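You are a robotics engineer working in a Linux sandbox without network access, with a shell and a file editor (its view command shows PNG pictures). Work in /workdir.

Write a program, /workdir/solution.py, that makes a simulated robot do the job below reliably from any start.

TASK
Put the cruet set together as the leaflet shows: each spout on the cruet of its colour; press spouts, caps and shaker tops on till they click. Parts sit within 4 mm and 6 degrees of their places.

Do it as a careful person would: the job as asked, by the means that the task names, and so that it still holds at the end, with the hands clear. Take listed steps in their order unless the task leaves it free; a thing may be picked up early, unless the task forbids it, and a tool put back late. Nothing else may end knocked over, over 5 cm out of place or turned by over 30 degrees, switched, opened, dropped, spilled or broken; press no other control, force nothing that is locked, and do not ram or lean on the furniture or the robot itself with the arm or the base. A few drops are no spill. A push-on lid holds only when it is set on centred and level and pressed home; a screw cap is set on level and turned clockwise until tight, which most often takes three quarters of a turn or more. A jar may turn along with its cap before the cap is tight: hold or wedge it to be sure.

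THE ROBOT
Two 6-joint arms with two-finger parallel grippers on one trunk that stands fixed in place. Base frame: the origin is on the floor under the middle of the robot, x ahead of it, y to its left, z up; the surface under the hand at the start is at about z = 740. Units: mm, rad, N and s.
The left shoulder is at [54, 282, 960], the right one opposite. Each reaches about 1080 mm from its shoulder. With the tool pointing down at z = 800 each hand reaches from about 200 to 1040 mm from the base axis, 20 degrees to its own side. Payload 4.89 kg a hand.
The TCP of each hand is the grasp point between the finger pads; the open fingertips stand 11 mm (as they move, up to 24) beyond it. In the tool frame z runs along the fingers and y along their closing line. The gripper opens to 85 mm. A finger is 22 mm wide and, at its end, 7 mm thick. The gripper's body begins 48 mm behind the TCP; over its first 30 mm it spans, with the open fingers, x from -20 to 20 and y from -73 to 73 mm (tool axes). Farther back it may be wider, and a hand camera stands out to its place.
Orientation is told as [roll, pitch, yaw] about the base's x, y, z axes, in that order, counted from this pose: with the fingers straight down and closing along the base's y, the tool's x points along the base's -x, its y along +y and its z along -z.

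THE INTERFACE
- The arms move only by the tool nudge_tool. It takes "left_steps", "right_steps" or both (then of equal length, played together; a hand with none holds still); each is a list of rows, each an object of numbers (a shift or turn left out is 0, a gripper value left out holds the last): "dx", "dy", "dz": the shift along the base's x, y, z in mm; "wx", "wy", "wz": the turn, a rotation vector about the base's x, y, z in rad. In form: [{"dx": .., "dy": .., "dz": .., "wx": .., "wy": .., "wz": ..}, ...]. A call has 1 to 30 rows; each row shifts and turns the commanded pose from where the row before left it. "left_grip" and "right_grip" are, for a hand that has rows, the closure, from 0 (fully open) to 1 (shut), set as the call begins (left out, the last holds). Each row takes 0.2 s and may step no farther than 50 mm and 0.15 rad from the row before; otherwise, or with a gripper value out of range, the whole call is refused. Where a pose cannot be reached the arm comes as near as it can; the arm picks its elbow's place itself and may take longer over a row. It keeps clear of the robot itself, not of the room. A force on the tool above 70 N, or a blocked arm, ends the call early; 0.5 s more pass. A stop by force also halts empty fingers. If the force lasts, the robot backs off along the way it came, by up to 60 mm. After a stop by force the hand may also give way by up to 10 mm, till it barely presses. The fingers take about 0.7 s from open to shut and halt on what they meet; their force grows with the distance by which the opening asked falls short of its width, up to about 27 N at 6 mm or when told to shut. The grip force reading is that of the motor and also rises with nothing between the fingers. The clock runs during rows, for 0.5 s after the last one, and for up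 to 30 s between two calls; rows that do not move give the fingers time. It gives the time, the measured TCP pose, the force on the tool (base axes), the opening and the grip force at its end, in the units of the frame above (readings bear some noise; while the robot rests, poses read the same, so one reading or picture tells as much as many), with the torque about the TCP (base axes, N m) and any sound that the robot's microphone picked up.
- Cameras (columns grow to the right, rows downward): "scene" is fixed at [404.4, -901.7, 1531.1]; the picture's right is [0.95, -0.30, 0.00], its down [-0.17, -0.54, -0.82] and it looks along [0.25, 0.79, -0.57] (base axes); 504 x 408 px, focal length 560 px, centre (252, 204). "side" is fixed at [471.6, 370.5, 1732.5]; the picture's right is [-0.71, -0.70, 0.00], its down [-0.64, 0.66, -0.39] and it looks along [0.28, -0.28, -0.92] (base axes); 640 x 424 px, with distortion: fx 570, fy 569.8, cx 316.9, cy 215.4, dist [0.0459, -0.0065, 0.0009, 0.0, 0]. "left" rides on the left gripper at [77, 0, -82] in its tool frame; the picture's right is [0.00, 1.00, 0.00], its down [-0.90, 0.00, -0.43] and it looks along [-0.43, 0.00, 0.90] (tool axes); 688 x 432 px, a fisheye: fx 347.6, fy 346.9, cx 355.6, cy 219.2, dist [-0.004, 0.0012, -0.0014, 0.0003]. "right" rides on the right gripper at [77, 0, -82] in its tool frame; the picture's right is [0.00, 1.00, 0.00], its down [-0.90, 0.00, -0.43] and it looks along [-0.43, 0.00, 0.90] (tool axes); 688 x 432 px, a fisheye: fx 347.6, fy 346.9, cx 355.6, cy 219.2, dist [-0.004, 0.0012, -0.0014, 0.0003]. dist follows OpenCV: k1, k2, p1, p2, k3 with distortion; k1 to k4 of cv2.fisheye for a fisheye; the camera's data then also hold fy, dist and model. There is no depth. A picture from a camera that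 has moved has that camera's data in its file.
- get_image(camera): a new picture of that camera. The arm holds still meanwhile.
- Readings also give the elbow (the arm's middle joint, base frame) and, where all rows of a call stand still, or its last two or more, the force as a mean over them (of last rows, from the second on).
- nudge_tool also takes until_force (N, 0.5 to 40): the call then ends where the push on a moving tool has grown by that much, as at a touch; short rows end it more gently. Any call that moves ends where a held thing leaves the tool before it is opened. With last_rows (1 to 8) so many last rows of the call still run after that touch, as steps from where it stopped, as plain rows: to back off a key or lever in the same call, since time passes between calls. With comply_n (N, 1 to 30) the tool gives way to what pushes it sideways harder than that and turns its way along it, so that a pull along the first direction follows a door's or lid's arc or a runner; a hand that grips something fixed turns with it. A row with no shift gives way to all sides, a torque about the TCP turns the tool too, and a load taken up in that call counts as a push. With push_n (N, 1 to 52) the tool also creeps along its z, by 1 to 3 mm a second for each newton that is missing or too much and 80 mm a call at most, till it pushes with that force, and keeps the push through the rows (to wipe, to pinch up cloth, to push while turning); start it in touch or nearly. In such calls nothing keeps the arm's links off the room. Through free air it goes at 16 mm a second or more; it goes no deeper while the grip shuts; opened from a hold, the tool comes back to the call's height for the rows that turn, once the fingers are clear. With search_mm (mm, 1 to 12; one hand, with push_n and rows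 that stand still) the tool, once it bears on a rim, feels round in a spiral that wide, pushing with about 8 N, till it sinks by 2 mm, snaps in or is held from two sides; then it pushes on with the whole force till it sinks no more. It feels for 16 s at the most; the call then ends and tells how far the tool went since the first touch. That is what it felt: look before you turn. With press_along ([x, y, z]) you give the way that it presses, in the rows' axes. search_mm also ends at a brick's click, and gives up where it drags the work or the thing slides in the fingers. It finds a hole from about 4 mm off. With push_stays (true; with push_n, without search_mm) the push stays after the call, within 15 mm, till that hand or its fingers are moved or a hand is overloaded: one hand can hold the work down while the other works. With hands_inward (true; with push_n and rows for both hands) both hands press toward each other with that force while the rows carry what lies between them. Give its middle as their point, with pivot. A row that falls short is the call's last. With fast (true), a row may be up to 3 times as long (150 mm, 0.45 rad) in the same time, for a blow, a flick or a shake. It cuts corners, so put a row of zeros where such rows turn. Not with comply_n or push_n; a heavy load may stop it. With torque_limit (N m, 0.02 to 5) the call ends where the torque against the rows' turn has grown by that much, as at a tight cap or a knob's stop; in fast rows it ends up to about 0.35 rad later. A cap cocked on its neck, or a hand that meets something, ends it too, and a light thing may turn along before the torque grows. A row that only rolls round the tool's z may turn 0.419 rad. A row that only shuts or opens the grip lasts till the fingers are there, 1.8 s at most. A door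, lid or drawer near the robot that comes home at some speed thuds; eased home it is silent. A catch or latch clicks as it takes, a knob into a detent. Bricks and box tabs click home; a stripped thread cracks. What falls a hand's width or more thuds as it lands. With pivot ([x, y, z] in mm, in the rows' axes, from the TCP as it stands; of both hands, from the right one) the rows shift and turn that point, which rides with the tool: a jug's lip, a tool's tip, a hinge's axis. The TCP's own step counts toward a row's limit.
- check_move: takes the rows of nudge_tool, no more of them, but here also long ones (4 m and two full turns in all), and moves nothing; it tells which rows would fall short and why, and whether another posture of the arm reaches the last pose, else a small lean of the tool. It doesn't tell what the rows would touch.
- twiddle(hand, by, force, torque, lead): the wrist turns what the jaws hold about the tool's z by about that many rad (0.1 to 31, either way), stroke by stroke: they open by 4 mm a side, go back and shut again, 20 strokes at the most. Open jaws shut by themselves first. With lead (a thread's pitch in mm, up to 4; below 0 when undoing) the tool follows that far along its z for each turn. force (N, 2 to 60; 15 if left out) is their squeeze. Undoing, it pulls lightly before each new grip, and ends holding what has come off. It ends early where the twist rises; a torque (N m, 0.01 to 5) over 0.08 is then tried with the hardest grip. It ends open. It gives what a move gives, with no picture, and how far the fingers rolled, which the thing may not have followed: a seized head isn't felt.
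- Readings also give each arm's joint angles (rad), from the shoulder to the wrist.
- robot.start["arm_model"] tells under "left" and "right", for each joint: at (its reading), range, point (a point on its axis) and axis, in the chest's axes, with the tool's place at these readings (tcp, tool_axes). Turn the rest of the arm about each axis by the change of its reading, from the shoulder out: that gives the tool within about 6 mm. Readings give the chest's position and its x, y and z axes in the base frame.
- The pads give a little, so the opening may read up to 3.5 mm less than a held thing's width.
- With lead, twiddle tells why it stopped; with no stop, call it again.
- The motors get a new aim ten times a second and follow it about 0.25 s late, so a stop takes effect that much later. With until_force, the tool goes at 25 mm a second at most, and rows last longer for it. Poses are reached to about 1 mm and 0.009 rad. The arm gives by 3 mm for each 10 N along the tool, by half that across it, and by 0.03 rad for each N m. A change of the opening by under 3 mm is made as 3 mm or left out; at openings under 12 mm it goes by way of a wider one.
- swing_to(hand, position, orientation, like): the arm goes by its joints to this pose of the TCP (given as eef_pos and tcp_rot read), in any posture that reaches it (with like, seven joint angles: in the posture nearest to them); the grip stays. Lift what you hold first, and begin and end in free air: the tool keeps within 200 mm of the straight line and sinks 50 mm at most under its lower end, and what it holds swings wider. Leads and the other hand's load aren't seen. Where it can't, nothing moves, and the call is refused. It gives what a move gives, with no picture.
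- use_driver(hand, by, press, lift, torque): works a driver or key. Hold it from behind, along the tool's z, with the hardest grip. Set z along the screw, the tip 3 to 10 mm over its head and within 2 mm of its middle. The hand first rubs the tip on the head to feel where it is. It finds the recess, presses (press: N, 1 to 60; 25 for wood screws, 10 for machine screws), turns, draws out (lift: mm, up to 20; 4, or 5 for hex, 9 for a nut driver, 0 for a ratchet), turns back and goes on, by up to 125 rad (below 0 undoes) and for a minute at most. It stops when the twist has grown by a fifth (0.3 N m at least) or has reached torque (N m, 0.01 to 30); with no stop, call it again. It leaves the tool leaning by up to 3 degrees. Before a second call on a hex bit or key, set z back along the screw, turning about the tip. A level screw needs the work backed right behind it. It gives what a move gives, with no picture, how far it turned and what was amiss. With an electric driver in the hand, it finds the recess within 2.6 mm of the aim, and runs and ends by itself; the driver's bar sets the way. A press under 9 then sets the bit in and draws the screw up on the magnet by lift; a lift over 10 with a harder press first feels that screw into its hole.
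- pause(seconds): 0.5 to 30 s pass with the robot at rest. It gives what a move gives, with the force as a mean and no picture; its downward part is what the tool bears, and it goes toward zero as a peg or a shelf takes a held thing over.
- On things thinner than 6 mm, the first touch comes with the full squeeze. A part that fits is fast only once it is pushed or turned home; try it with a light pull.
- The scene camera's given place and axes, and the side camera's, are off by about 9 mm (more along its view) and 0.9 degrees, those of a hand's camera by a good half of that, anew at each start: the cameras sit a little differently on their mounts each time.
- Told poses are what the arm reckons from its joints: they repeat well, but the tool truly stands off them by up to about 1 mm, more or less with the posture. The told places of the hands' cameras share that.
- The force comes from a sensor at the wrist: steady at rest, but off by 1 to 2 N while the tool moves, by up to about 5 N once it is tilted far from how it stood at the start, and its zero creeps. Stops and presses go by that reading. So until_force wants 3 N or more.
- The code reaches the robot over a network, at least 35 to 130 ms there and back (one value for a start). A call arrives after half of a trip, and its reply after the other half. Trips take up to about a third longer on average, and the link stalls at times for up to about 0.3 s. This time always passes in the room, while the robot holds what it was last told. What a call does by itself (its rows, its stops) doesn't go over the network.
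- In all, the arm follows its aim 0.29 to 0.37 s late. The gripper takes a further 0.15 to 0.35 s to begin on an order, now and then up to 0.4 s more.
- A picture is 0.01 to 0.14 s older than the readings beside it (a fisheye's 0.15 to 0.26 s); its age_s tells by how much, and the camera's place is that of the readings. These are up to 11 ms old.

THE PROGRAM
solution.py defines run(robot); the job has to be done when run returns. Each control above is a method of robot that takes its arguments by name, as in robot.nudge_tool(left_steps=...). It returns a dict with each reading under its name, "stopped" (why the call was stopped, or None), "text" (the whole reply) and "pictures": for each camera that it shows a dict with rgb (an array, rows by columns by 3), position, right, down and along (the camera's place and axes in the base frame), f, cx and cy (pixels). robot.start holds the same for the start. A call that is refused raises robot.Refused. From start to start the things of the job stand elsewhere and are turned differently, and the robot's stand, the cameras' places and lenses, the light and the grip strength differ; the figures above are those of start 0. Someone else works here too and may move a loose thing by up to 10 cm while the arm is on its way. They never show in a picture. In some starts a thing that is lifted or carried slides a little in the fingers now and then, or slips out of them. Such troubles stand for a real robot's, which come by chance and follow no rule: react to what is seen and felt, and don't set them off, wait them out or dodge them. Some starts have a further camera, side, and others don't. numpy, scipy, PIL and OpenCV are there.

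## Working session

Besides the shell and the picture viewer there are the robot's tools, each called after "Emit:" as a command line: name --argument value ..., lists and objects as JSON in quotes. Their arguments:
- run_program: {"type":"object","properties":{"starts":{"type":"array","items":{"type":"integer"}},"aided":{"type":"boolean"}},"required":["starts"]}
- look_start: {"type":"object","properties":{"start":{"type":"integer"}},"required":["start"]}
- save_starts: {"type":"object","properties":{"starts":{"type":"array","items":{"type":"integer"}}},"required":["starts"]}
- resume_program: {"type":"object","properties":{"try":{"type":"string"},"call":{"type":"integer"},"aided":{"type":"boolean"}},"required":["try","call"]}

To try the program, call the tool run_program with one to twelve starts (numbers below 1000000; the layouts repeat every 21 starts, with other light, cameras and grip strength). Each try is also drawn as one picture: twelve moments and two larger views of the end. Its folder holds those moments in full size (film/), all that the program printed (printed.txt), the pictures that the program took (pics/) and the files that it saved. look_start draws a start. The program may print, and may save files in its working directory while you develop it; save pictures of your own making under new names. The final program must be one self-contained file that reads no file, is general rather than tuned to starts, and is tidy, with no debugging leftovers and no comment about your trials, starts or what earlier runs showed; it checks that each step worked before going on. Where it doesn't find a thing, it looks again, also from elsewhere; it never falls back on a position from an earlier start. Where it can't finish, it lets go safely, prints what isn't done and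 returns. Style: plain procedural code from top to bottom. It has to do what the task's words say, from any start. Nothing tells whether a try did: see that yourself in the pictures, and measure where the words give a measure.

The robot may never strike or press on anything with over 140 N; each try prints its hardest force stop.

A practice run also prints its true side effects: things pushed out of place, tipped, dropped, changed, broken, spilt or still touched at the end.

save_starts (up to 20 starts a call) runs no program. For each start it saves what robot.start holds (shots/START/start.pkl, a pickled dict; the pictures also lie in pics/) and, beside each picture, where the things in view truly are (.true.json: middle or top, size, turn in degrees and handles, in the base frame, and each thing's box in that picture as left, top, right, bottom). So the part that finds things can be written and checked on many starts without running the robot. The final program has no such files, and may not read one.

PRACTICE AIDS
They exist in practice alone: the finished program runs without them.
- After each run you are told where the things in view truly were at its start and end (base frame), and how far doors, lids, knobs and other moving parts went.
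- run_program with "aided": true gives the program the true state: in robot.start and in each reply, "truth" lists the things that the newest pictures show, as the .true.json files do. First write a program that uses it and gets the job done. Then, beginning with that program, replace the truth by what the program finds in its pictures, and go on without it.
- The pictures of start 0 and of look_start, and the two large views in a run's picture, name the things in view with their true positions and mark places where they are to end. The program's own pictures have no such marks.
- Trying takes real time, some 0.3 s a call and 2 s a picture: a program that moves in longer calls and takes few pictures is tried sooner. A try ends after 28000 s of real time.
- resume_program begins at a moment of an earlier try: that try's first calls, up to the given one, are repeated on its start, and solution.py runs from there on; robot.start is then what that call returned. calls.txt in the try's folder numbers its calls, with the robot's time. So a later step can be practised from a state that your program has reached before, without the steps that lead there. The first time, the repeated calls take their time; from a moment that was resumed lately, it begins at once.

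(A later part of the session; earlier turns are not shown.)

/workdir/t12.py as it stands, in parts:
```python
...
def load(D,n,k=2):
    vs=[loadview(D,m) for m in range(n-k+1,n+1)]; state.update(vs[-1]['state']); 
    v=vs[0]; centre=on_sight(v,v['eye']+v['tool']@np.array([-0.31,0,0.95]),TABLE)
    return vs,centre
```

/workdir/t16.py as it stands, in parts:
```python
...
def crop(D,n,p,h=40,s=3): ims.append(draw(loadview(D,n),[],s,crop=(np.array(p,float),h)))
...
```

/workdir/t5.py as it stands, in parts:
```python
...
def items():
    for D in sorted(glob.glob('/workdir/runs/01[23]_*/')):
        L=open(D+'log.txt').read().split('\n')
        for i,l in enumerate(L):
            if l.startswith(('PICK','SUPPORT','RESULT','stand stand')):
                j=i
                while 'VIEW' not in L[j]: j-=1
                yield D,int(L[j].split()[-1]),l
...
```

Emit:
run_program --starts '[133,134,135,136,137,138,139,140,141,142,143,144]'

```text
start 133: the program ran to its end; ended at 600 s after 371 calls; force stops 0; side effects: none; picture: runs/044_start133/film.png
truly, at the start (base frame, mm): marble cruet stand middle [805.0, 136.0, 763.0], turned -151.0 degrees; short divider middle [1010.0, 379.0, 761.0], turned -125.0 degrees; short divider middle [1055.0, 348.0, 761.0], turned -125.0 degrees; long divider middle [1100.0, 316.0, 761.0], turned -125.0 degrees; brown soy cruet middle [700.0, -39.0, 788.0], turned -133.0 degrees; blue vinegar cruet middle [645.0, -97.0, 788.0], turned -133.0 degrees; yellow patis cruet middle [590.0, -156.0, 788.0], turned -133.0 degrees; red ketchup cruet middle [642.0, 16.0, 788.0], turned -133.0 degrees; square salt shaker middle [587.0, -42.0, 788.0], turned -133.0 degrees; square pepper shaker middle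 [532.0, -101.0, 788.0], turned -133.0 degrees; brown cruet spout middle [491.0, 8.0, 760.0], turned -133.0 degrees; white spout cap middle [964.0, 502.0, 752.0], turned -125.0 degrees; blue cruet spout middle [570.0, 93.0, 760.0], turned -133.0 degrees; white spout cap middle [936.0, 462.0, 752.0], turned -125.0 degrees; yellow cruet spout middle [472.0, -80.0, 760.0], turned 58.0 degrees; white spout cap middle [907.0, 421.0, 752.0], turned -125.0 degrees
truly, at the end (base frame, mm): marble cruet stand middle [805.0, 136.0, 763.0], turned -151.0 degrees; short divider middle [781.0, 122.0, 769.0], turned 118.0 degrees; short divider middle [830.0, 149.0, 769.0], turned -62.0 degrees; long divider middle [804.0, 136.0, 769.0], turned -152.0 degrees; brown soy cruet middle [742.0, 133.0, 796.0], turned -153.0 degrees; blue vinegar cruet middle [840.0, 187.0, 796.0], turned -62.0 degrees; yellow patis cruet middle [770.0, 85.0, 796.0], turned -152.0 degrees; red ketchup cruet middle [868.0, 138.0, 796.0], turned -151.0 degrees; square salt shaker middle [819.0, 111.0, 796.0], turned -151.0 degrees; square pepper shaker middle [792.0, 160.0, 796.0], turned -151.0 degrees; brown cruet spout middle [742.0, 133.0, 844.0], turned -107.0 degrees; white spout cap middle [868.0, 138.0, 858.0], turned -166.0 degrees; blue cruet spout middle [840.0, 187.0, 844.0], turned -108.0 degrees; white spout cap middle [770.0, 85.0, 858.0], turned -158.0 degrees; yellow cruet spout middle [770.0, 85.0, 844.0], turned 87.0 degrees; white spout cap middle [840.0, 187.0, 858.0], turned -144.0 degrees
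The cruet set is put together.

start 134: the program ran to its end; ended at 591 s after 385 calls; force stops 0; side effects: none; picture: runs/044_start134/film.png
truly, at the start (base frame, mm): marble cruet stand middle [800.0, 58.0, 763.0], turned 121.0 degrees; short divider middle [1013.0, 295.0, 761.0], turned -140.0 degrees; short divider middle [1048.0, 252.0, 761.0], turned -140.0 degrees; long divider middle [1083.0, 210.0, 761.0], turned -140.0 degrees; brown soy cruet middle [705.0, -112.0, 788.0], turned -130.0 degrees; blue vinegar cruet middle [653.0, -173.0, 788.0], turned -130.0 degrees; yellow patis cruet middle [601.0, -234.0, 788.0], turned -130.0 degrees; red ketchup cruet middle [644.0, -60.0, 788.0], turned -130.0 degrees; square salt shaker middle [592.0, -121.0, 788.0], turned -130.0 degrees; square pepper shaker middle [540.0, -182.0, 788.0], turned -130.0 degrees; brown cruet spout middle [494.0, -75.0, 760.0], turned -130.0 degrees; white spout cap middle [1002.0, 426.0, 752.0], turned -140.0 degrees; blue cruet spout middle [569.0, 13.0, 760.0], turned -130.0 degrees; white spout cap middle [963.0, 394.0, 752.0], turned -140.0 degrees; yellow cruet spout middle [456.0, -119.0, 760.0], turned -130.0 degrees; white spout cap middle [925.0, 362.0, 752.0], turned -140.0 degrees
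truly, at the end (base frame, mm): marble cruet stand middle [800.0, 58.0, 763.0], turned 121.0 degrees; short divider middle [814.0, 34.0, 769.0], turned -149.0 degrees; short divider middle [785.0, 82.0, 769.0], turned -149.0 degrees; long divider middle [799.0, 58.0, 769.0], turned -59.0 degrees; brown soy cruet middle [806.0, -4.0, 796.0], turned -149.0 degrees; blue vinegar cruet middle [747.0, 90.0, 796.0], turned -148.0 degrees; yellow patis cruet middle [853.0, 25.0, 796.0], turned -62.0 degrees; red ketchup cruet middle [795.0, 120.0, 796.0], turned -149.0 degrees; square salt shaker middle [824.0, 73.0, 796.0], turned -149.0 degrees; square pepper shaker middle [776.0, 44.0, 796.0], turned -149.0 degrees; brown cruet spout middle [806.0, -4.0, 844.0], turned -145.0 degrees; white spout cap middle [795.0, 120.0, 858.0], turned -154.0 degrees; blue cruet spout middle [747.0, 90.0, 844.0], turned -143.0 degrees; white spout cap middle [853.0, 25.0, 858.0], turned -174.0 degrees; yellow cruet spout middle [853.0, 25.0, 844.0], turned -103.0 degrees; white spout cap middle [747.0, 90.0, 858.0], turned -152.0 degrees
The cruet set is put together.

start 135: the program ran to its end; ended at 633 s after 406 calls; force stops 0; side effects: none; picture: runs/044_start135/film.png
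truly, at the start (base frame, mm): marble cruet stand middle [824.0, -20.0, 763.0], turned -64.0 degrees; short divider middle [1023.0, 247.0, 761.0], turned -138.0 degrees; short divider middle [1060.0, 206.0, 761.0], turned -138.0 degrees; long divider middle [1097.0, 165.0, 761.0], turned -138.0 degrees; brown soy cruet middle [692.0, -171.0, 788.0], turned -131.0 degrees; blue vinegar cruet middle [639.0, -232.0, 788.0], turned -131.0 degrees; yellow patis cruet middle [587.0, -292.0, 788.0], turned -131.0 degrees; red ketchup cruet middle [631.0, -119.0, 788.0], turned -131.0 degrees; square salt shaker middle [579.0, -179.0, 788.0], turned -131.0 degrees; square pepper shaker middle [526.0, -240.0, 788.0], turned -131.0 degrees; brown cruet spout middle [480.0, -133.0, 760.0], turned -131.0 degrees; white spout cap middle [1006.0, 377.0, 752.0], turned -138.0 degrees; blue cruet spout middle [556.0, -45.0, 760.0], turned -131.0 degrees; white spout cap middle [969.0, 344.0, 752.0], turned -138.0 degrees; yellow cruet spout middle [426.0, -180.0, 760.0], turned -36.0 degrees; white spout cap middle [932.0, 310.0, 752.0], turned -138.0 degrees
truly, at the end (base frame, mm): marble cruet stand middle [824.0, -20.0, 763.0], turned -64.0 degrees; short divider middle [836.0, -45.0, 769.0], turned -154.0 degrees; short divider middle [812.0, 6.0, 769.0], turned -154.0 degrees; long divider middle [824.0, -20.0, 769.0], turned 115.0 degrees; brown soy cruet middle [823.0, -82.0, 796.0], turned -154.0 degrees; blue vinegar cruet middle [775.0, 19.0, 796.0], turned -154.0 degrees; yellow patis cruet middle [874.0, -58.0, 796.0], turned -65.0 degrees; red ketchup cruet middle [825.0, 43.0, 796.0], turned -155.0 degrees; square salt shaker middle [850.0, -8.0, 796.0],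 turned -65.0 degrees; square pepper shaker middle [799.0, -32.0, 796.0], turned -154.0 degrees; brown cruet spout middle [823.0, -82.0, 844.0], turned -106.0 degrees; white spout cap middle [825.0, 43.0, 858.0], turned -157.0 degrees; blue cruet spout middle [775.0, 19.0, 844.0], turned -120.0 degrees; white spout cap middle [874.0, -58.0, 858.0], turned -157.0 degrees; yellow cruet spout middle [874.0, -58.0, 844.0], turned -11.0 degrees; white spout cap middle [775.0, 19.0, 858.0], turned -156.0 degrees
The cruet set is put together.

start 136: the program ran to its end; ended at 635 s after 406 calls; force stops 0; side effects: none; picture: runs/044_start136/film.png
truly, at the start (base frame, mm): marble cruet stand middle [733.0, 73.0, 763.0], turned -152.0 degrees; short divider middle [991.0, 239.0, 761.0], turned -136.0 degrees; short divider middle [1029.0, 199.0, 761.0], turned -136.0 degrees; long divider middle [1068.0, 160.0, 761.0], turned -136.0 degrees; brown soy cruet middle [663.0, -151.0, 788.0], turned -136.0 degrees; blue vinegar cruet middle [606.0, -207.0, 788.0], turned -136.0 degrees; yellow patis cruet middle [549.0, -263.0, 788.0], turned -136.0 degrees; red ketchup cruet middle [607.0, -94.0, 788.0], turned -136.0 degrees; square salt shaker middle [572.0, -152.0, 788.0], turned 144.0 degrees; square pepper shaker middle [493.0, -206.0, 788.0], turned -136.0 degrees; brown cruet spout middle [456.0, -95.0, 760.0], turned -136.0 degrees; white spout cap middle [970.0, 369.0, 752.0], turned -136.0 degrees; blue cruet spout middle [539.0, -14.0, 760.0], turned -136.0 degrees; white spout cap middle [934.0, 334.0, 752.0], turned -136.0 degrees; yellow cruet spout middle [395.0, -130.0, 760.0], turned -134.0 degrees; white spout cap middle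 [898.0, 299.0, 752.0], turned -136.0 degrees
truly, at the end (base frame, mm): marble cruet stand middle [733.0, 73.0, 763.0], turned -152.0 degrees; short divider middle [708.0, 60.0, 769.0], turned 118.0 degrees; short divider middle [757.0, 86.0, 769.0], turned 118.0 degrees; long divider middle [733.0, 74.0, 769.0], turned -152.0 degrees; brown soy cruet middle [670.0, 72.0, 796.0], turned -61.0 degrees; blue vinegar cruet middle [769.0, 125.0, 796.0], turned -152.0 degrees; yellow patis cruet middle [697.0, 23.0, 796.0], turned -62.0 degrees; red ketchup cruet middle [795.0, 75.0, 796.0], turned -148.0 degrees; square salt shaker middle [747.0, 48.0, 796.0], turned 117.0 degrees; square pepper shaker middle [720.0, 98.0, 796.0], turned -152.0 degrees; brown cruet spout middle [670.0, 72.0, 844.0], turned -107.0 degrees; white spout cap middle [795.0, 75.0, 858.0], turned -166.0 degrees; blue cruet spout middle [769.0, 125.0, 844.0], turned -134.0 degrees; white spout cap middle [697.0, 23.0, 858.0], turned -169.0 degrees; yellow cruet spout middle [697.0, 23.0, 844.0], turned -90.0 degrees; white spout cap middle [769.0, 125.0, 858.0], turned -154.0 degrees
The cruet set is put together.

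start 137: the program ran to its end; ended at 642 s after 387 calls; force stops 0; side effects: none; picture: runs/044_start137/film.png
truly, at the start (base frame, mm): marble cruet stand middle [778.0, 175.0, 763.0], turned -30.0 degrees; short divider middle [1034.0, 376.0, 761.0], turned -133.0 degrees; short divider middle [1074.0, 339.0, 761.0], turned -133.0 degrees; long divider middle [1115.0, 301.0, 761.0], turned -133.0 degrees; brown soy cruet middle [731.0, -47.0, 788.0], turned -128.0 degrees; blue vinegar cruet middle [663.0, -101.0, 788.0], turned 42.0 degrees; yellow patis cruet middle [633.0, -174.0, 788.0], turned -128.0 degrees; red ketchup cruet middle [668.0, 2.0, 788.0], turned -128.0 degrees; square salt shaker middle [594.0, -47.0, 788.0], turned 14.0 degrees; square pepper shaker middle [570.0, -124.0, 788.0], turned -128.0 degrees; brown cruet spout middle [518.0, -20.0, 760.0], turned -128.0 degrees; white spout cap middle [1005.0, 504.0, 752.0], turned -133.0 degrees; blue cruet spout middle [590.0, 72.0, 760.0], turned -128.0 degrees; white spout cap middle [971.0, 467.0, 752.0], turned -133.0 degrees; yellow cruet spout middle [497.0, -101.0, 760.0], turned -2.0 degrees; white spout cap middle [937.0, 431.0, 752.0], turned -133.0 degrees
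truly, at the end (base frame, mm): marble cruet stand middle [778.0, 175.0, 763.0], turned -30.0 degrees; short divider middle [802.0, 161.0, 769.0], turned -120.0 degrees; short divider middle [754.0, 190.0, 769.0], turned -120.0 degrees; long divider middle [777.0, 176.0, 769.0], turned -30.0 degrees; brown soy cruet middle [814.0, 123.0, 796.0], turned -120.0 degrees; blue vinegar cruet middle [717.0, 178.0, 796.0], turned 61.0 degrees; yellow patis cruet middle [841.0, 171.0, 796.0], turned -120.0 degrees; red ketchup cruet middle [744.0, 227.0, 796.0], turned -120.0 degrees; square salt shaker middle [792.0, 200.0, 796.0], turned 59.0 degrees; square pepper shaker middle [765.0, 151.0, 796.0], turned -120.0 degrees; brown cruet spout middle [814.0, 123.0, 844.0], turned -114.0 degrees; white spout cap middle [744.0, 227.0, 858.0], turned -124.0 degrees; blue cruet spout middle [717.0, 178.0, 844.0], turned -113.0 degrees; white spout cap middle [841.0, 171.0, 858.0], turned -147.0 degrees; yellow cruet spout middle [841.0, 171.0, 844.0], turned 43.0 degrees; white spout cap middle [717.0, 178.0, 858.0], turned -148.0 degrees
The cruet set is put together.

start 138: the program ran to its end; ended at 602 s after 385 calls; force stops 0; side effects: none; picture: runs/044_start138/film.png
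truly, at the start (base frame, mm): marble cruet stand middle [764.0, 96.0, 763.0], turned -139.0 degrees; short divider middle [997.0, 276.0, 761.0], turned -137.0 degrees; short divider middle [1034.0, 236.0, 761.0], turned -137.0 degrees; long divider middle [1071.0, 195.0, 761.0], turned -137.0 degrees; brown soy cruet middle [718.0, -127.0, 788.0], turned -136.0 degrees; blue vinegar cruet middle [660.0, -162.0, 788.0], turned 138.0 degrees; yellow patis cruet middle [603.0, -238.0, 788.0], turned -136.0 degrees; red ketchup cruet middle [663.0, -69.0, 788.0], turned -136.0 degrees; square salt shaker middle [605.0, -125.0, 788.0], turned -136.0 degrees; square pepper shaker middle [489.0, -135.0, 788.0], turned 138.0 degrees; brown cruet spout middle [512.0, -69.0, 760.0], turned -136.0 degrees; white spout cap middle [979.0, 406.0, 752.0], turned -137.0 degrees; blue cruet spout middle [596.0, 11.0, 760.0], turned -136.0 degrees; white spout cap middle [942.0, 373.0, 752.0], turned -137.0 degrees; yellow cruet spout middle [442.0, -86.0, 760.0], turned -80.0 degrees; white spout cap middle [905.0, 339.0, 752.0], turned -137.0 degrees
truly, at the end (base frame, mm): marble cruet stand middle [764.0, 96.0, 763.0], turned -139.0 degrees; short divider middle [743.0, 78.0, 769.0], turned 131.0 degrees; short divider middle [785.0, 114.0, 769.0], turned 131.0 degrees; long divider middle [765.0, 96.0, 769.0], turned -139.0 degrees; brown soy cruet middle [703.0, 81.0, 796.0], turned -140.0 degrees; blue vinegar cruet middle [789.0, 154.0, 796.0], turned 131.0 degrees; yellow patis cruet middle [740.0, 38.0, 796.0], turned -140.0 degrees; red ketchup cruet middle [825.0, 111.0, 796.0], turned -140.0 degrees; square salt shaker middle [783.0, 74.0, 796.0], turned -139.0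 degrees; square pepper shaker middle [746.0, 116.0, 796.0], turned 131.0 degrees; brown cruet spout middle [703.0, 81.0, 844.0], turned -111.0 degrees; white spout cap middle [825.0, 111.0, 858.0], turned -157.0 degrees; blue cruet spout middle [789.0, 154.0, 844.0], turned -126.0 degrees; white spout cap middle [740.0, 38.0, 858.0], turned -156.0 degrees; yellow cruet spout middle [740.0, 38.0, 844.0], turned -79.0 degrees; white spout cap middle [789.0, 154.0, 858.0], turned -157.0 degrees
The cruet set is put together.

start 139: the program ran to its end; ended at 563 s after 349 calls; force stops 0; side effects: none; picture: runs/044_start139/film.png
truly, at the start (base frame, mm): marble cruet stand middle [548.0, 509.0, 763.0], turned 175.0 degrees; short divider middle [511.0, 822.0, 761.0], turned -97.0 degrees; short divider middle [566.0, 815.0, 761.0], turned -97.0 degrees; long divider middle [620.0, 808.0, 761.0], turned -97.0 degrees; brown soy cruet middle [573.0, 312.0, 788.0], turned -92.0 degrees; blue vinegar cruet middle [571.0, 232.0, 788.0], turned -92.0 degrees; yellow patis cruet middle [568.0, 152.0, 788.0], turned -92.0 degrees; red ketchup cruet middle [493.0, 314.0, 788.0], turned -92.0 degrees; square salt shaker middle [491.0, 234.0, 788.0], turned -92.0 degrees; square pepper shaker middle [498.0, 151.0, 788.0], turned -161.0 degrees; brown cruet spout middle [385.0, 209.0, 760.0], turned -92.0 degrees; white spout cap middle [414.0, 910.0, 752.0], turned -97.0 degrees; blue cruet spout middle [389.0, 325.0, 760.0], turned -92.0 degrees; white spout cap middle [407.0, 860.0, 752.0], turned -97.0 degrees; yellow cruet spout middle [365.0, 145.0, 760.0], turned 33.0 degrees; white spout cap middle [401.0, 811.0, 752.0], turned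 -97.0 degrees
truly, at the end (base frame, mm): marble cruet stand middle [548.0, 509.0, 763.0], turned 175.0 degrees; short divider middle [575.0, 507.0, 769.0], turned -95.0 degrees; short divider middle [519.0, 512.0, 769.0], turned -95.0 degrees; long divider middle [547.0, 510.0, 769.0], turned 175.0 degrees; brown soy cruet middle [601.0, 477.0, 796.0], turned -95.0 degrees; blue vinegar cruet middle [489.0, 486.0, 796.0], turned -94.0 degrees; yellow patis cruet middle [607.0, 533.0, 796.0], turned -5.0 degrees; red ketchup cruet middle [494.0, 542.0, 796.0], turned -95.0 degrees; square salt shaker middle [550.0, 537.0, 796.0], turned -5.0 degrees; square pepper shaker middle [546.0, 482.0, 796.0], turned -96.0 degrees; brown cruet spout middle [601.0, 477.0, 844.0], turned -52.0 degrees; white spout cap middle [494.0, 542.0, 858.0], turned -137.0 degrees; blue cruet spout middle [489.0, 486.0, 844.0], turned -82.0 degrees; white spout cap middle [607.0, 533.0, 858.0], turned -133.0 degrees; yellow cruet spout middle [607.0, 533.0, 844.0], turned 73.0 degrees; white spout cap middle [489.0, 486.0, 858.0], turned -132.0 degrees
The cruet set is put together.

start 140: the program ran to its end; ended at 519 s after 341 calls; force stops 0; side effects: none; picture: runs/044_start140/film.png
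truly, at the start (base frame, mm): marble cruet stand middle [486.0, 563.0, 763.0], turned -24.0 degrees; short divider middle [450.0, 878.0, 761.0], turned -95.0 degrees; short divider middle [504.0, 874.0, 761.0], turned -95.0 degrees; long divider middle [559.0, 869.0, 761.0], turned -95.0 degrees; brown soy cruet middle [528.0, 369.0, 788.0], turned -90.0 degrees; blue vinegar cruet middle [527.0, 289.0, 788.0], turned -90.0 degrees; yellow patis cruet middle [536.0, 221.0, 788.0], turned 110.0 degrees; red ketchup cruet middle [448.0, 369.0, 788.0], turned -90.0 degrees; square salt shaker middle [447.0, 289.0, 788.0], turned -90.0 degrees; square pepper shaker middle [447.0, 209.0, 788.0], turned -90.0 degrees; brown cruet spout middle [309.0, 189.0, 760.0], turned -109.0 degrees; white spout cap middle [348.0, 963.0, 752.0], turned -95.0 degrees; blue cruet spout middle [343.0, 377.0, 760.0], turned -90.0 degrees; white spout cap middle [344.0, 913.0, 752.0], turned -95.0 degrees; yellow cruet spout middle [378.0, 205.0, 760.0], turned 128.0 degrees; white spout cap middle [340.0, 863.0, 752.0], turned -95.0 degrees
truly, at the end (base frame, mm): marble cruet stand middle [486.0, 563.0, 763.0], turned -24.0 degrees; short divider middle [512.0, 551.0, 769.0], turned -114.0 degrees; short divider middle [461.0, 574.0, 769.0], turned -115.0 degrees; long divider middle [487.0, 563.0, 769.0], turned 155.0 degrees; brown soy cruet middle [525.0, 516.0, 796.0], turned -114.0 degrees; blue vinegar cruet middle [424.0, 562.0, 796.0], turned -24.0 degrees; yellow patis cruet middle [549.0, 565.0, 796.0], turned 156.0 degrees; red ketchup cruet middle [448.0, 611.0, 796.0], turned -25.0 degrees; square salt shaker middle [498.0, 588.0, 796.0], turned -24.0 degrees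; square pepper shaker middle [475.0, 537.0, 796.0], turned -23.0 degrees; brown cruet spout middle [525.0, 516.0, 844.0], turned -107.0 degrees; white spout cap middle [448.0, 611.0, 858.0], turned -121.0 degrees; blue cruet spout middle [424.0, 562.0, 844.0], turned -70.0 degrees; white spout cap middle [549.0, 565.0, 858.0], turned -150.0 degrees; yellow cruet spout middle [549.0, 565.0, 844.0], turned 178.0 degrees; white spout cap middle [424.0, 562.0, 858.0], turned -119.0 degrees
The cruet set is put together.

start 141: the program ran to its end; ended at 620 s after 386 calls; force stops 0; side effects: none; picture: runs/044_start141/film.png
truly, at the start (base frame, mm): marble cruet stand middle [787.0, -67.0, 763.0], turned 146.0 degrees; short divider middle [959.0, 182.0, 761.0], turned -157.0 degrees; short divider middle [981.0, 131.0, 761.0], turned -157.0 degrees; long divider middle [1003.0, 81.0, 761.0], turned -157.0 degrees; brown soy cruet middle [689.0, -219.0, 788.0], turned -134.0 degrees; blue vinegar cruet middle [633.0, -277.0, 788.0], turned -134.0 degrees; yellow patis cruet middle [594.0, -342.0, 788.0], turned -134.0 degrees; red ketchup cruet middle [631.0, -164.0, 788.0], turned -134.0 degrees; square salt shaker middle [576.0, -221.0, 788.0], turned -134.0 degrees; square pepper shaker middle [518.0, -261.0, 788.0], turned 132.0 degrees; brown cruet spout middle [480.0, -169.0, 760.0], turned -134.0 degrees; white spout cap middle [985.0, 311.0, 752.0], turned -157.0 degrees; blue cruet spout middle [561.0, -86.0, 760.0], turned -134.0 degrees; white spout cap middle [939.0, 291.0, 752.0], turned -157.0 degrees; yellow cruet spout middle [440.0, -211.0, 760.0], turned -134.0 degrees; white spout cap middle [893.0, 271.0,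 752.0], turned -157.0 degrees
truly, at the end (base frame, mm): marble cruet stand middle [787.0, -67.0, 763.0], turned 146.0 degrees; short divider middle [810.0, -83.0, 769.0], turned -125.0 degrees; short divider middle [764.0, -51.0, 769.0], turned -124.0 degrees; long divider middle [787.0, -67.0, 769.0], turned 146.0 degrees; brown soy cruet middle [818.0, -122.0, 796.0], turned -125.0 degrees; blue vinegar cruet middle [725.0, -60.0, 796.0], turned -123.0 degrees; yellow patis cruet middle [850.0, -76.0, 796.0], turned -124.0 degrees; red ketchup cruet middle [757.0, -12.0, 796.0], turned -125.0 degrees; square salt shaker middle [804.0, -44.0, 796.0], turned -125.0 degrees; square pepper shaker middle [772.0, -91.0, 796.0], turned 145.0 degrees; brown cruet spout middle [818.0, -122.0, 844.0], turned -155.0 degrees; white spout cap middle [757.0, -12.0, 858.0], turned -177.0 degrees; blue cruet spout middle [725.0, -60.0, 844.0], turned -122.0 degrees; white spout cap middle [850.0, -76.0, 858.0], turned -177.0 degrees; yellow cruet spout middle [850.0, -76.0, 844.0], turned -94.0 degrees; white spout cap middle [725.0, -60.0, 858.0], turned 171.0 degrees
The cruet set is put together.

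start 142: the program ran to its end; ended at 578 s after 385 calls; force stops 0; side effects: none; picture: runs/044_start142/film.png
truly, at the start (base frame, mm): marble cruet stand middle [756.0, 72.0, 763.0], turned 132.0 degrees; short divider middle [966.0, 332.0, 761.0], turned -124.0 degrees; short divider middle [1012.0, 301.0, 761.0], turned -124.0 degrees; long divider middle [1058.0, 271.0, 761.0], turned -124.0 degrees; brown soy cruet middle [686.0, -85.0, 788.0], turned -135.0 degrees; blue vinegar cruet middle [629.0, -142.0, 788.0], turned -135.0 degrees; yellow patis cruet middle [573.0, -198.0, 788.0], turned -135.0 degrees; red ketchup cruet middle [629.0, -28.0, 788.0], turned -135.0 degrees; square salt shaker middle [573.0, -85.0, 788.0], turned -135.0 degrees; square pepper shaker middle [515.0, -132.0, 788.0], turned 40.0 degrees; brown cruet spout middle [460.0, -28.0, 760.0], turned 151.0 degrees; white spout cap middle [918.0, 454.0, 752.0], turned -124.0 degrees; blue cruet spout middle [560.0, 51.0, 760.0], turned -135.0 degrees; white spout cap middle [890.0, 413.0, 752.0], turned -124.0 degrees; yellow cruet spout middle [448.0, -108.0, 760.0], turned -75.0 degrees; white spout cap middle [862.0, 371.0, 752.0], turned -124.0 degrees
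truly, at the end (base frame, mm): marble cruet stand middle [756.0, 72.0, 763.0], turned 132.0 degrees; short divider middle [774.0, 51.0, 769.0], turned -138.0 degrees; short divider middle [737.0, 93.0, 769.0], turned -138.0 degrees; long divider middle [756.0, 72.0, 769.0], turned 132.0 degrees; brown soy cruet middle [772.0, 11.0, 796.0], turned -141.0 degrees; blue vinegar cruet middle [698.0, 95.0, 796.0], turned -136.0 degrees; yellow patis cruet middle [814.0, 48.0, 796.0], turned -139.0 degrees; red ketchup cruet middle [740.0, 132.0, 796.0], turned -138.0 degrees; square salt shaker middle [777.0, 90.0, 796.0], turned -138.0 degrees; square pepper shaker middle [736.0, 54.0, 796.0], turned 41.0 degrees; brown cruet spout middle [772.0, 11.0, 844.0], turned 161.0 degrees; white spout cap middle [814.0, 48.0, 858.0], turned -156.0 degrees; blue cruet spout middle [698.0, 95.0, 844.0], turned -136.0 degrees; white spout cap middle [698.0, 95.0, 858.0], turned -153.0 degrees; yellow cruet spout middle [814.0, 48.0, 844.0], turned -48.0 degrees; white spout cap middle [740.0, 132.0, 858.0], turned -142.0 degrees
The cruet set is put together.

start 143: the program ran to its end; ended at 638 s after 381 calls; force stops 0; side effects: none; picture: runs/044_start143/film.png
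truly, at the start (base frame, mm): marble cruet stand middle [832.0, 31.0, 763.0], turned -58.0 degrees; short divider middle [1009.0, 229.0, 761.0], turned -135.0 degrees; short divider middle [1048.0, 190.0, 761.0], turned -135.0 degrees; long divider middle [1087.0, 151.0, 761.0], turned -135.0 degrees; brown soy cruet middle [739.0, -127.0, 788.0], turned -128.0 degrees; blue vinegar cruet middle [689.0, -190.0, 788.0], turned -128.0 degrees; yellow patis cruet middle [640.0, -253.0, 788.0], turned -128.0 degrees; red ketchup cruet middle [676.0, -78.0, 788.0], turned -128.0 degrees; square salt shaker middle [626.0, -141.0, 788.0], turned -128.0 degrees; square pepper shaker middle [577.0, -204.0, 788.0], turned -128.0 degrees; brown cruet spout middle [512.0, -84.0, 760.0], turned 107.0 degrees; white spout cap middle [985.0, 358.0, 752.0], turned -135.0 degrees; blue cruet spout middle [597.0, -7.0, 760.0], turned -128.0 degrees; white spout cap middle [950.0, 322.0, 752.0], turned -135.0 degrees; yellow cruet spout middle [515.0, -171.0, 760.0], turned -35.0 degrees; white spout cap middle [914.0, 287.0, 752.0], turned -135.0 degrees
truly, at the end (base frame, mm): marble cruet stand middle [832.0, 31.0, 763.0], turned -58.0 degrees; short divider middle [847.0, 8.0, 769.0], turned -147.0 degrees; short divider middle [817.0, 55.0, 769.0], turned -148.0 degrees; long divider middle [832.0, 31.0, 769.0], turned 122.0 degrees; brown soy cruet middle [838.0, -31.0, 796.0], turned -148.0 degrees; blue vinegar cruet middle [779.0, 63.0, 796.0], turned -147.0 degrees; yellow patis cruet middle [886.0, -2.0, 796.0], turned -57.0 degrees; red ketchup cruet middle [826.0, 94.0, 796.0], turned -58.0 degrees; square salt shaker middle [856.0, 45.0, 796.0], turned -148.0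 degrees; square pepper shaker middle [809.0, 16.0, 796.0], turned -148.0 degrees; brown cruet spout middle [838.0, -31.0, 844.0], turned 125.0 degrees; white spout cap middle [826.0, 94.0, 858.0], turned -148.0 degrees; blue cruet spout middle [779.0, 63.0, 844.0], turned -140.0 degrees; white spout cap middle [886.0, -2.0, 858.0], turned -162.0 degrees; yellow cruet spout middle [886.0, -2.0, 844.0], turned -17.0 degrees; white spout cap middle [779.0, 63.0, 858.0], turned -147.0 degrees
The cruet set is put together.

start 144: the program ran to its end; ended at 609 s after 383 calls; force stops 0; side effects: none; picture: runs/044_start144/film.png
truly, at the start (base frame, mm): marble cruet stand middle [761.0, 98.0, 763.0], turned -59.0 degrees; short divider middle [972.0, 266.0, 761.0], turned -136.0 degrees; short divider middle [1010.0, 227.0, 761.0], turned -136.0 degrees; long divider middle [1049.0, 187.0, 761.0], turned -136.0 degrees; brown soy cruet middle [727.0, -129.0, 788.0], turned -136.0 degrees; blue vinegar cruet middle [670.0, -185.0, 788.0], turned -136.0 degrees; yellow patis cruet middle [613.0, -240.0, 788.0], turned -136.0 degrees; red ketchup cruet middle [671.0, -71.0, 788.0], turned -136.0 degrees; square salt shaker middle [614.0, -127.0, 788.0], turned -136.0 degrees; square pepper shaker middle [557.0, -183.0, 788.0], turned -136.0 degrees; brown cruet spout middle [520.0, -72.0, 760.0], turned -136.0 degrees; white spout cap middle [950.0, 396.0, 752.0], turned -136.0 degrees; blue cruet spout middle [603.0, 9.0, 760.0], turned -136.0 degrees; white spout cap middle [914.0, 361.0, 752.0], turned -136.0 degrees; yellow cruet spout middle [485.0, -141.0, 760.0], turned 168.0 degrees; white spout cap middle [879.0, 326.0,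 752.0], turned -136.0 degrees
truly, at the end (base frame, mm): marble cruet stand middle [761.0, 98.0, 763.0], turned -59.0 degrees; short divider middle [775.0, 73.0, 769.0], turned -149.0 degrees; short divider middle [747.0, 122.0, 769.0], turned -149.0 degrees; long divider middle [761.0, 97.0, 769.0], turned -59.0 degrees; brown soy cruet middle [765.0, 35.0, 796.0], turned -147.0 degrees; blue vinegar cruet middle [708.0, 131.0, 796.0], turned -148.0 degrees; yellow patis cruet middle [814.0, 64.0, 796.0], turned -59.0 degrees; red ketchup cruet middle [757.0, 160.0, 796.0], turned -149.0 degrees; square salt shaker middle [785.0, 112.0, 796.0], turned -150.0 degrees; square pepper shaker middle [737.0, 83.0, 796.0], turned -149.0 degrees; brown cruet spout middle [765.0, 35.0, 844.0], turned -147.0 degrees; white spout cap middle [757.0, 160.0, 858.0], turned -150.0 degrees; blue cruet spout middle [708.0, 131.0, 844.0], turned -148.0 degrees; white spout cap middle [814.0, 64.0, 858.0], turned 168.0 degrees; yellow cruet spout middle [814.0, 64.0, 844.0], turned -161.0 degrees; white spout cap middle [708.0, 131.0, 858.0], turned -148.0 degrees
The cruet set is put together.
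```

```bash
cd /workdir; ls runs/044_start133 runs/044_start133/film; for s in $(seq 133 144); do echo "$s: $(cat runs/044_start$s/printed.txt | tr '\n' ' ')"; done
```

```text
runs/044_start133:
calls.txt
film
film.png
pics
printed.txt
solution.py

runs/044_start133/film:
00_0s.png
01_23s.png
02_61s.png
03_85s.png
04_110s.png
05_144s.png
06_197s.png
07_248s.png
08_310s.png
09_384s.png
10_501s.png
11_600s.png
133: The cruet set is put together. 
134: The cruet set is put together. 
135: The cruet set is put together. 
136: The cruet set is put together. 
137: The cruet set is put together. 
138: The cruet set is put together. 
139: The cruet set is put together. 
140: The cruet set is put together. 
141: The cruet set is put together. 
142: The cruet set is put together. 
143: The cruet set is put together. 
144: The cruet set is put together. 
```

View /workdir/runs/044_start144/film.png

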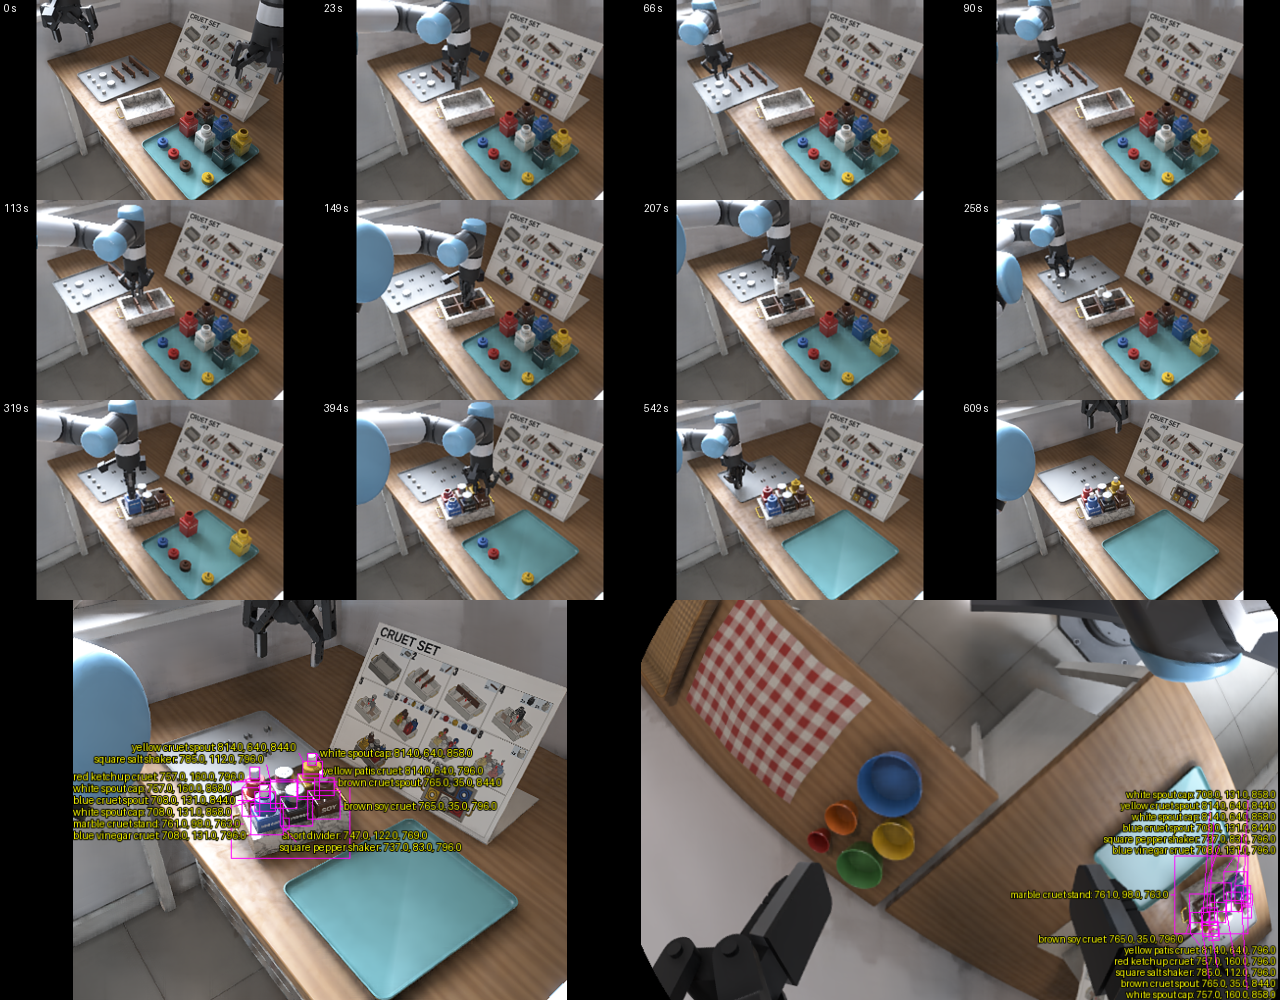

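```bash
cd /workdir && ls runs/044_start144/pics | tail -8; python3 - <<'E'
from PIL import Image
import glob
print(Image.open(sorted(glob.glob('runs/044_start144/film/*.png'))[-1]).size)
E
cat mont.py; tail -5 runs/044_start144/calls.txt | cut -c1-200
```

```text
417_left.json
417_left.png
426_left.json
426_left.png
428_left.json
428_left.png
430_left.json
430_left.png
(640, 400)
import sys
from PIL import Image
def mont(files,out,cols=2,scale=1.0):
    ims=[Image.open(f).convert('RGB') for f in files]
    ims=[i.resize((int(i.width*scale),int(i.height*scale)),Image.LANCZOS) for i in ims]
    w=max(i.width for i in ims);h=max(i.height for i in ims)
    W=Image.new('RGB',(w*cols,h*((len(ims)+cols-1)//cols)))
    for k,i in enumerate(ims): W.paste(i,((k%cols)*w,(k//cols)*h))
    W.save(out)
if __name__=='__main__':
    mont(sys.argv[4:],sys.argv[1],int(sys.argv[2]),float(sys.argv[3]))
379 604.1 s nudge_tool
380 604.2 s get_image
381 607.2 s nudge_tool
382 607.3 s get_image
383 608.9 s nudge_tool
```

```bash
cd /workdir && cat > t45.py <<'E'
import glob, json, sys
import numpy as np, cv2
from PIL import Image, ImageDraw
ST={133:(805,136),134:(800,58),135:(824,-20),136:(733,73),137:(778,175),138:(764,96),139:(548,509),140:(486,563),141:(787,-67),142:(756,72),143:(832,31),144:(761,98)}
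tiles=[]
for s,(x,y) in ST.items():
    f=sorted(glob.glob(f'runs/044_start{s}/pics/*_left.png'))[-1]
    j=json.load(open(f[:-4]+'.json'))
    im=Image.open(f).convert('RGB')
    if s==133: print(j.keys())
    d=np.array([x,y,830.])-np.array(j['position'])
    c=np.array([d@np.array(j['right']),d@np.array(j['down']),d@np.array(j['along'])])
    th=np.arctan2(np.hypot(c[0],c[1]),c[2]); r=np.hypot(c[0],c[1])
    u=j['cx']+j['f']*th*c[0]/r; v=j['cy']+j['f']*th*c[1]/r
    t=im.crop((int(u-150),int(v-125),int(u+150),int(v+125))).resize((450,375),Image.LANCZOS)
    ImageDraw.Draw(t).text((4,4),str(s),fill=(255,255,0))
    tiles.append(t)
W=Image.new('RGB',(450*4,375*3))
for k,t in enumerate(tiles): W.paste(t,((k%4)*450,(k//4)*375))
W.save('v/end044.png')
E
python3 t45.py
```

```text
dict_keys(['position', 'right', 'down', 'along', 'f', 'cx', 'cy', 'fy', 'dist', 'model', 'age_s'])
```

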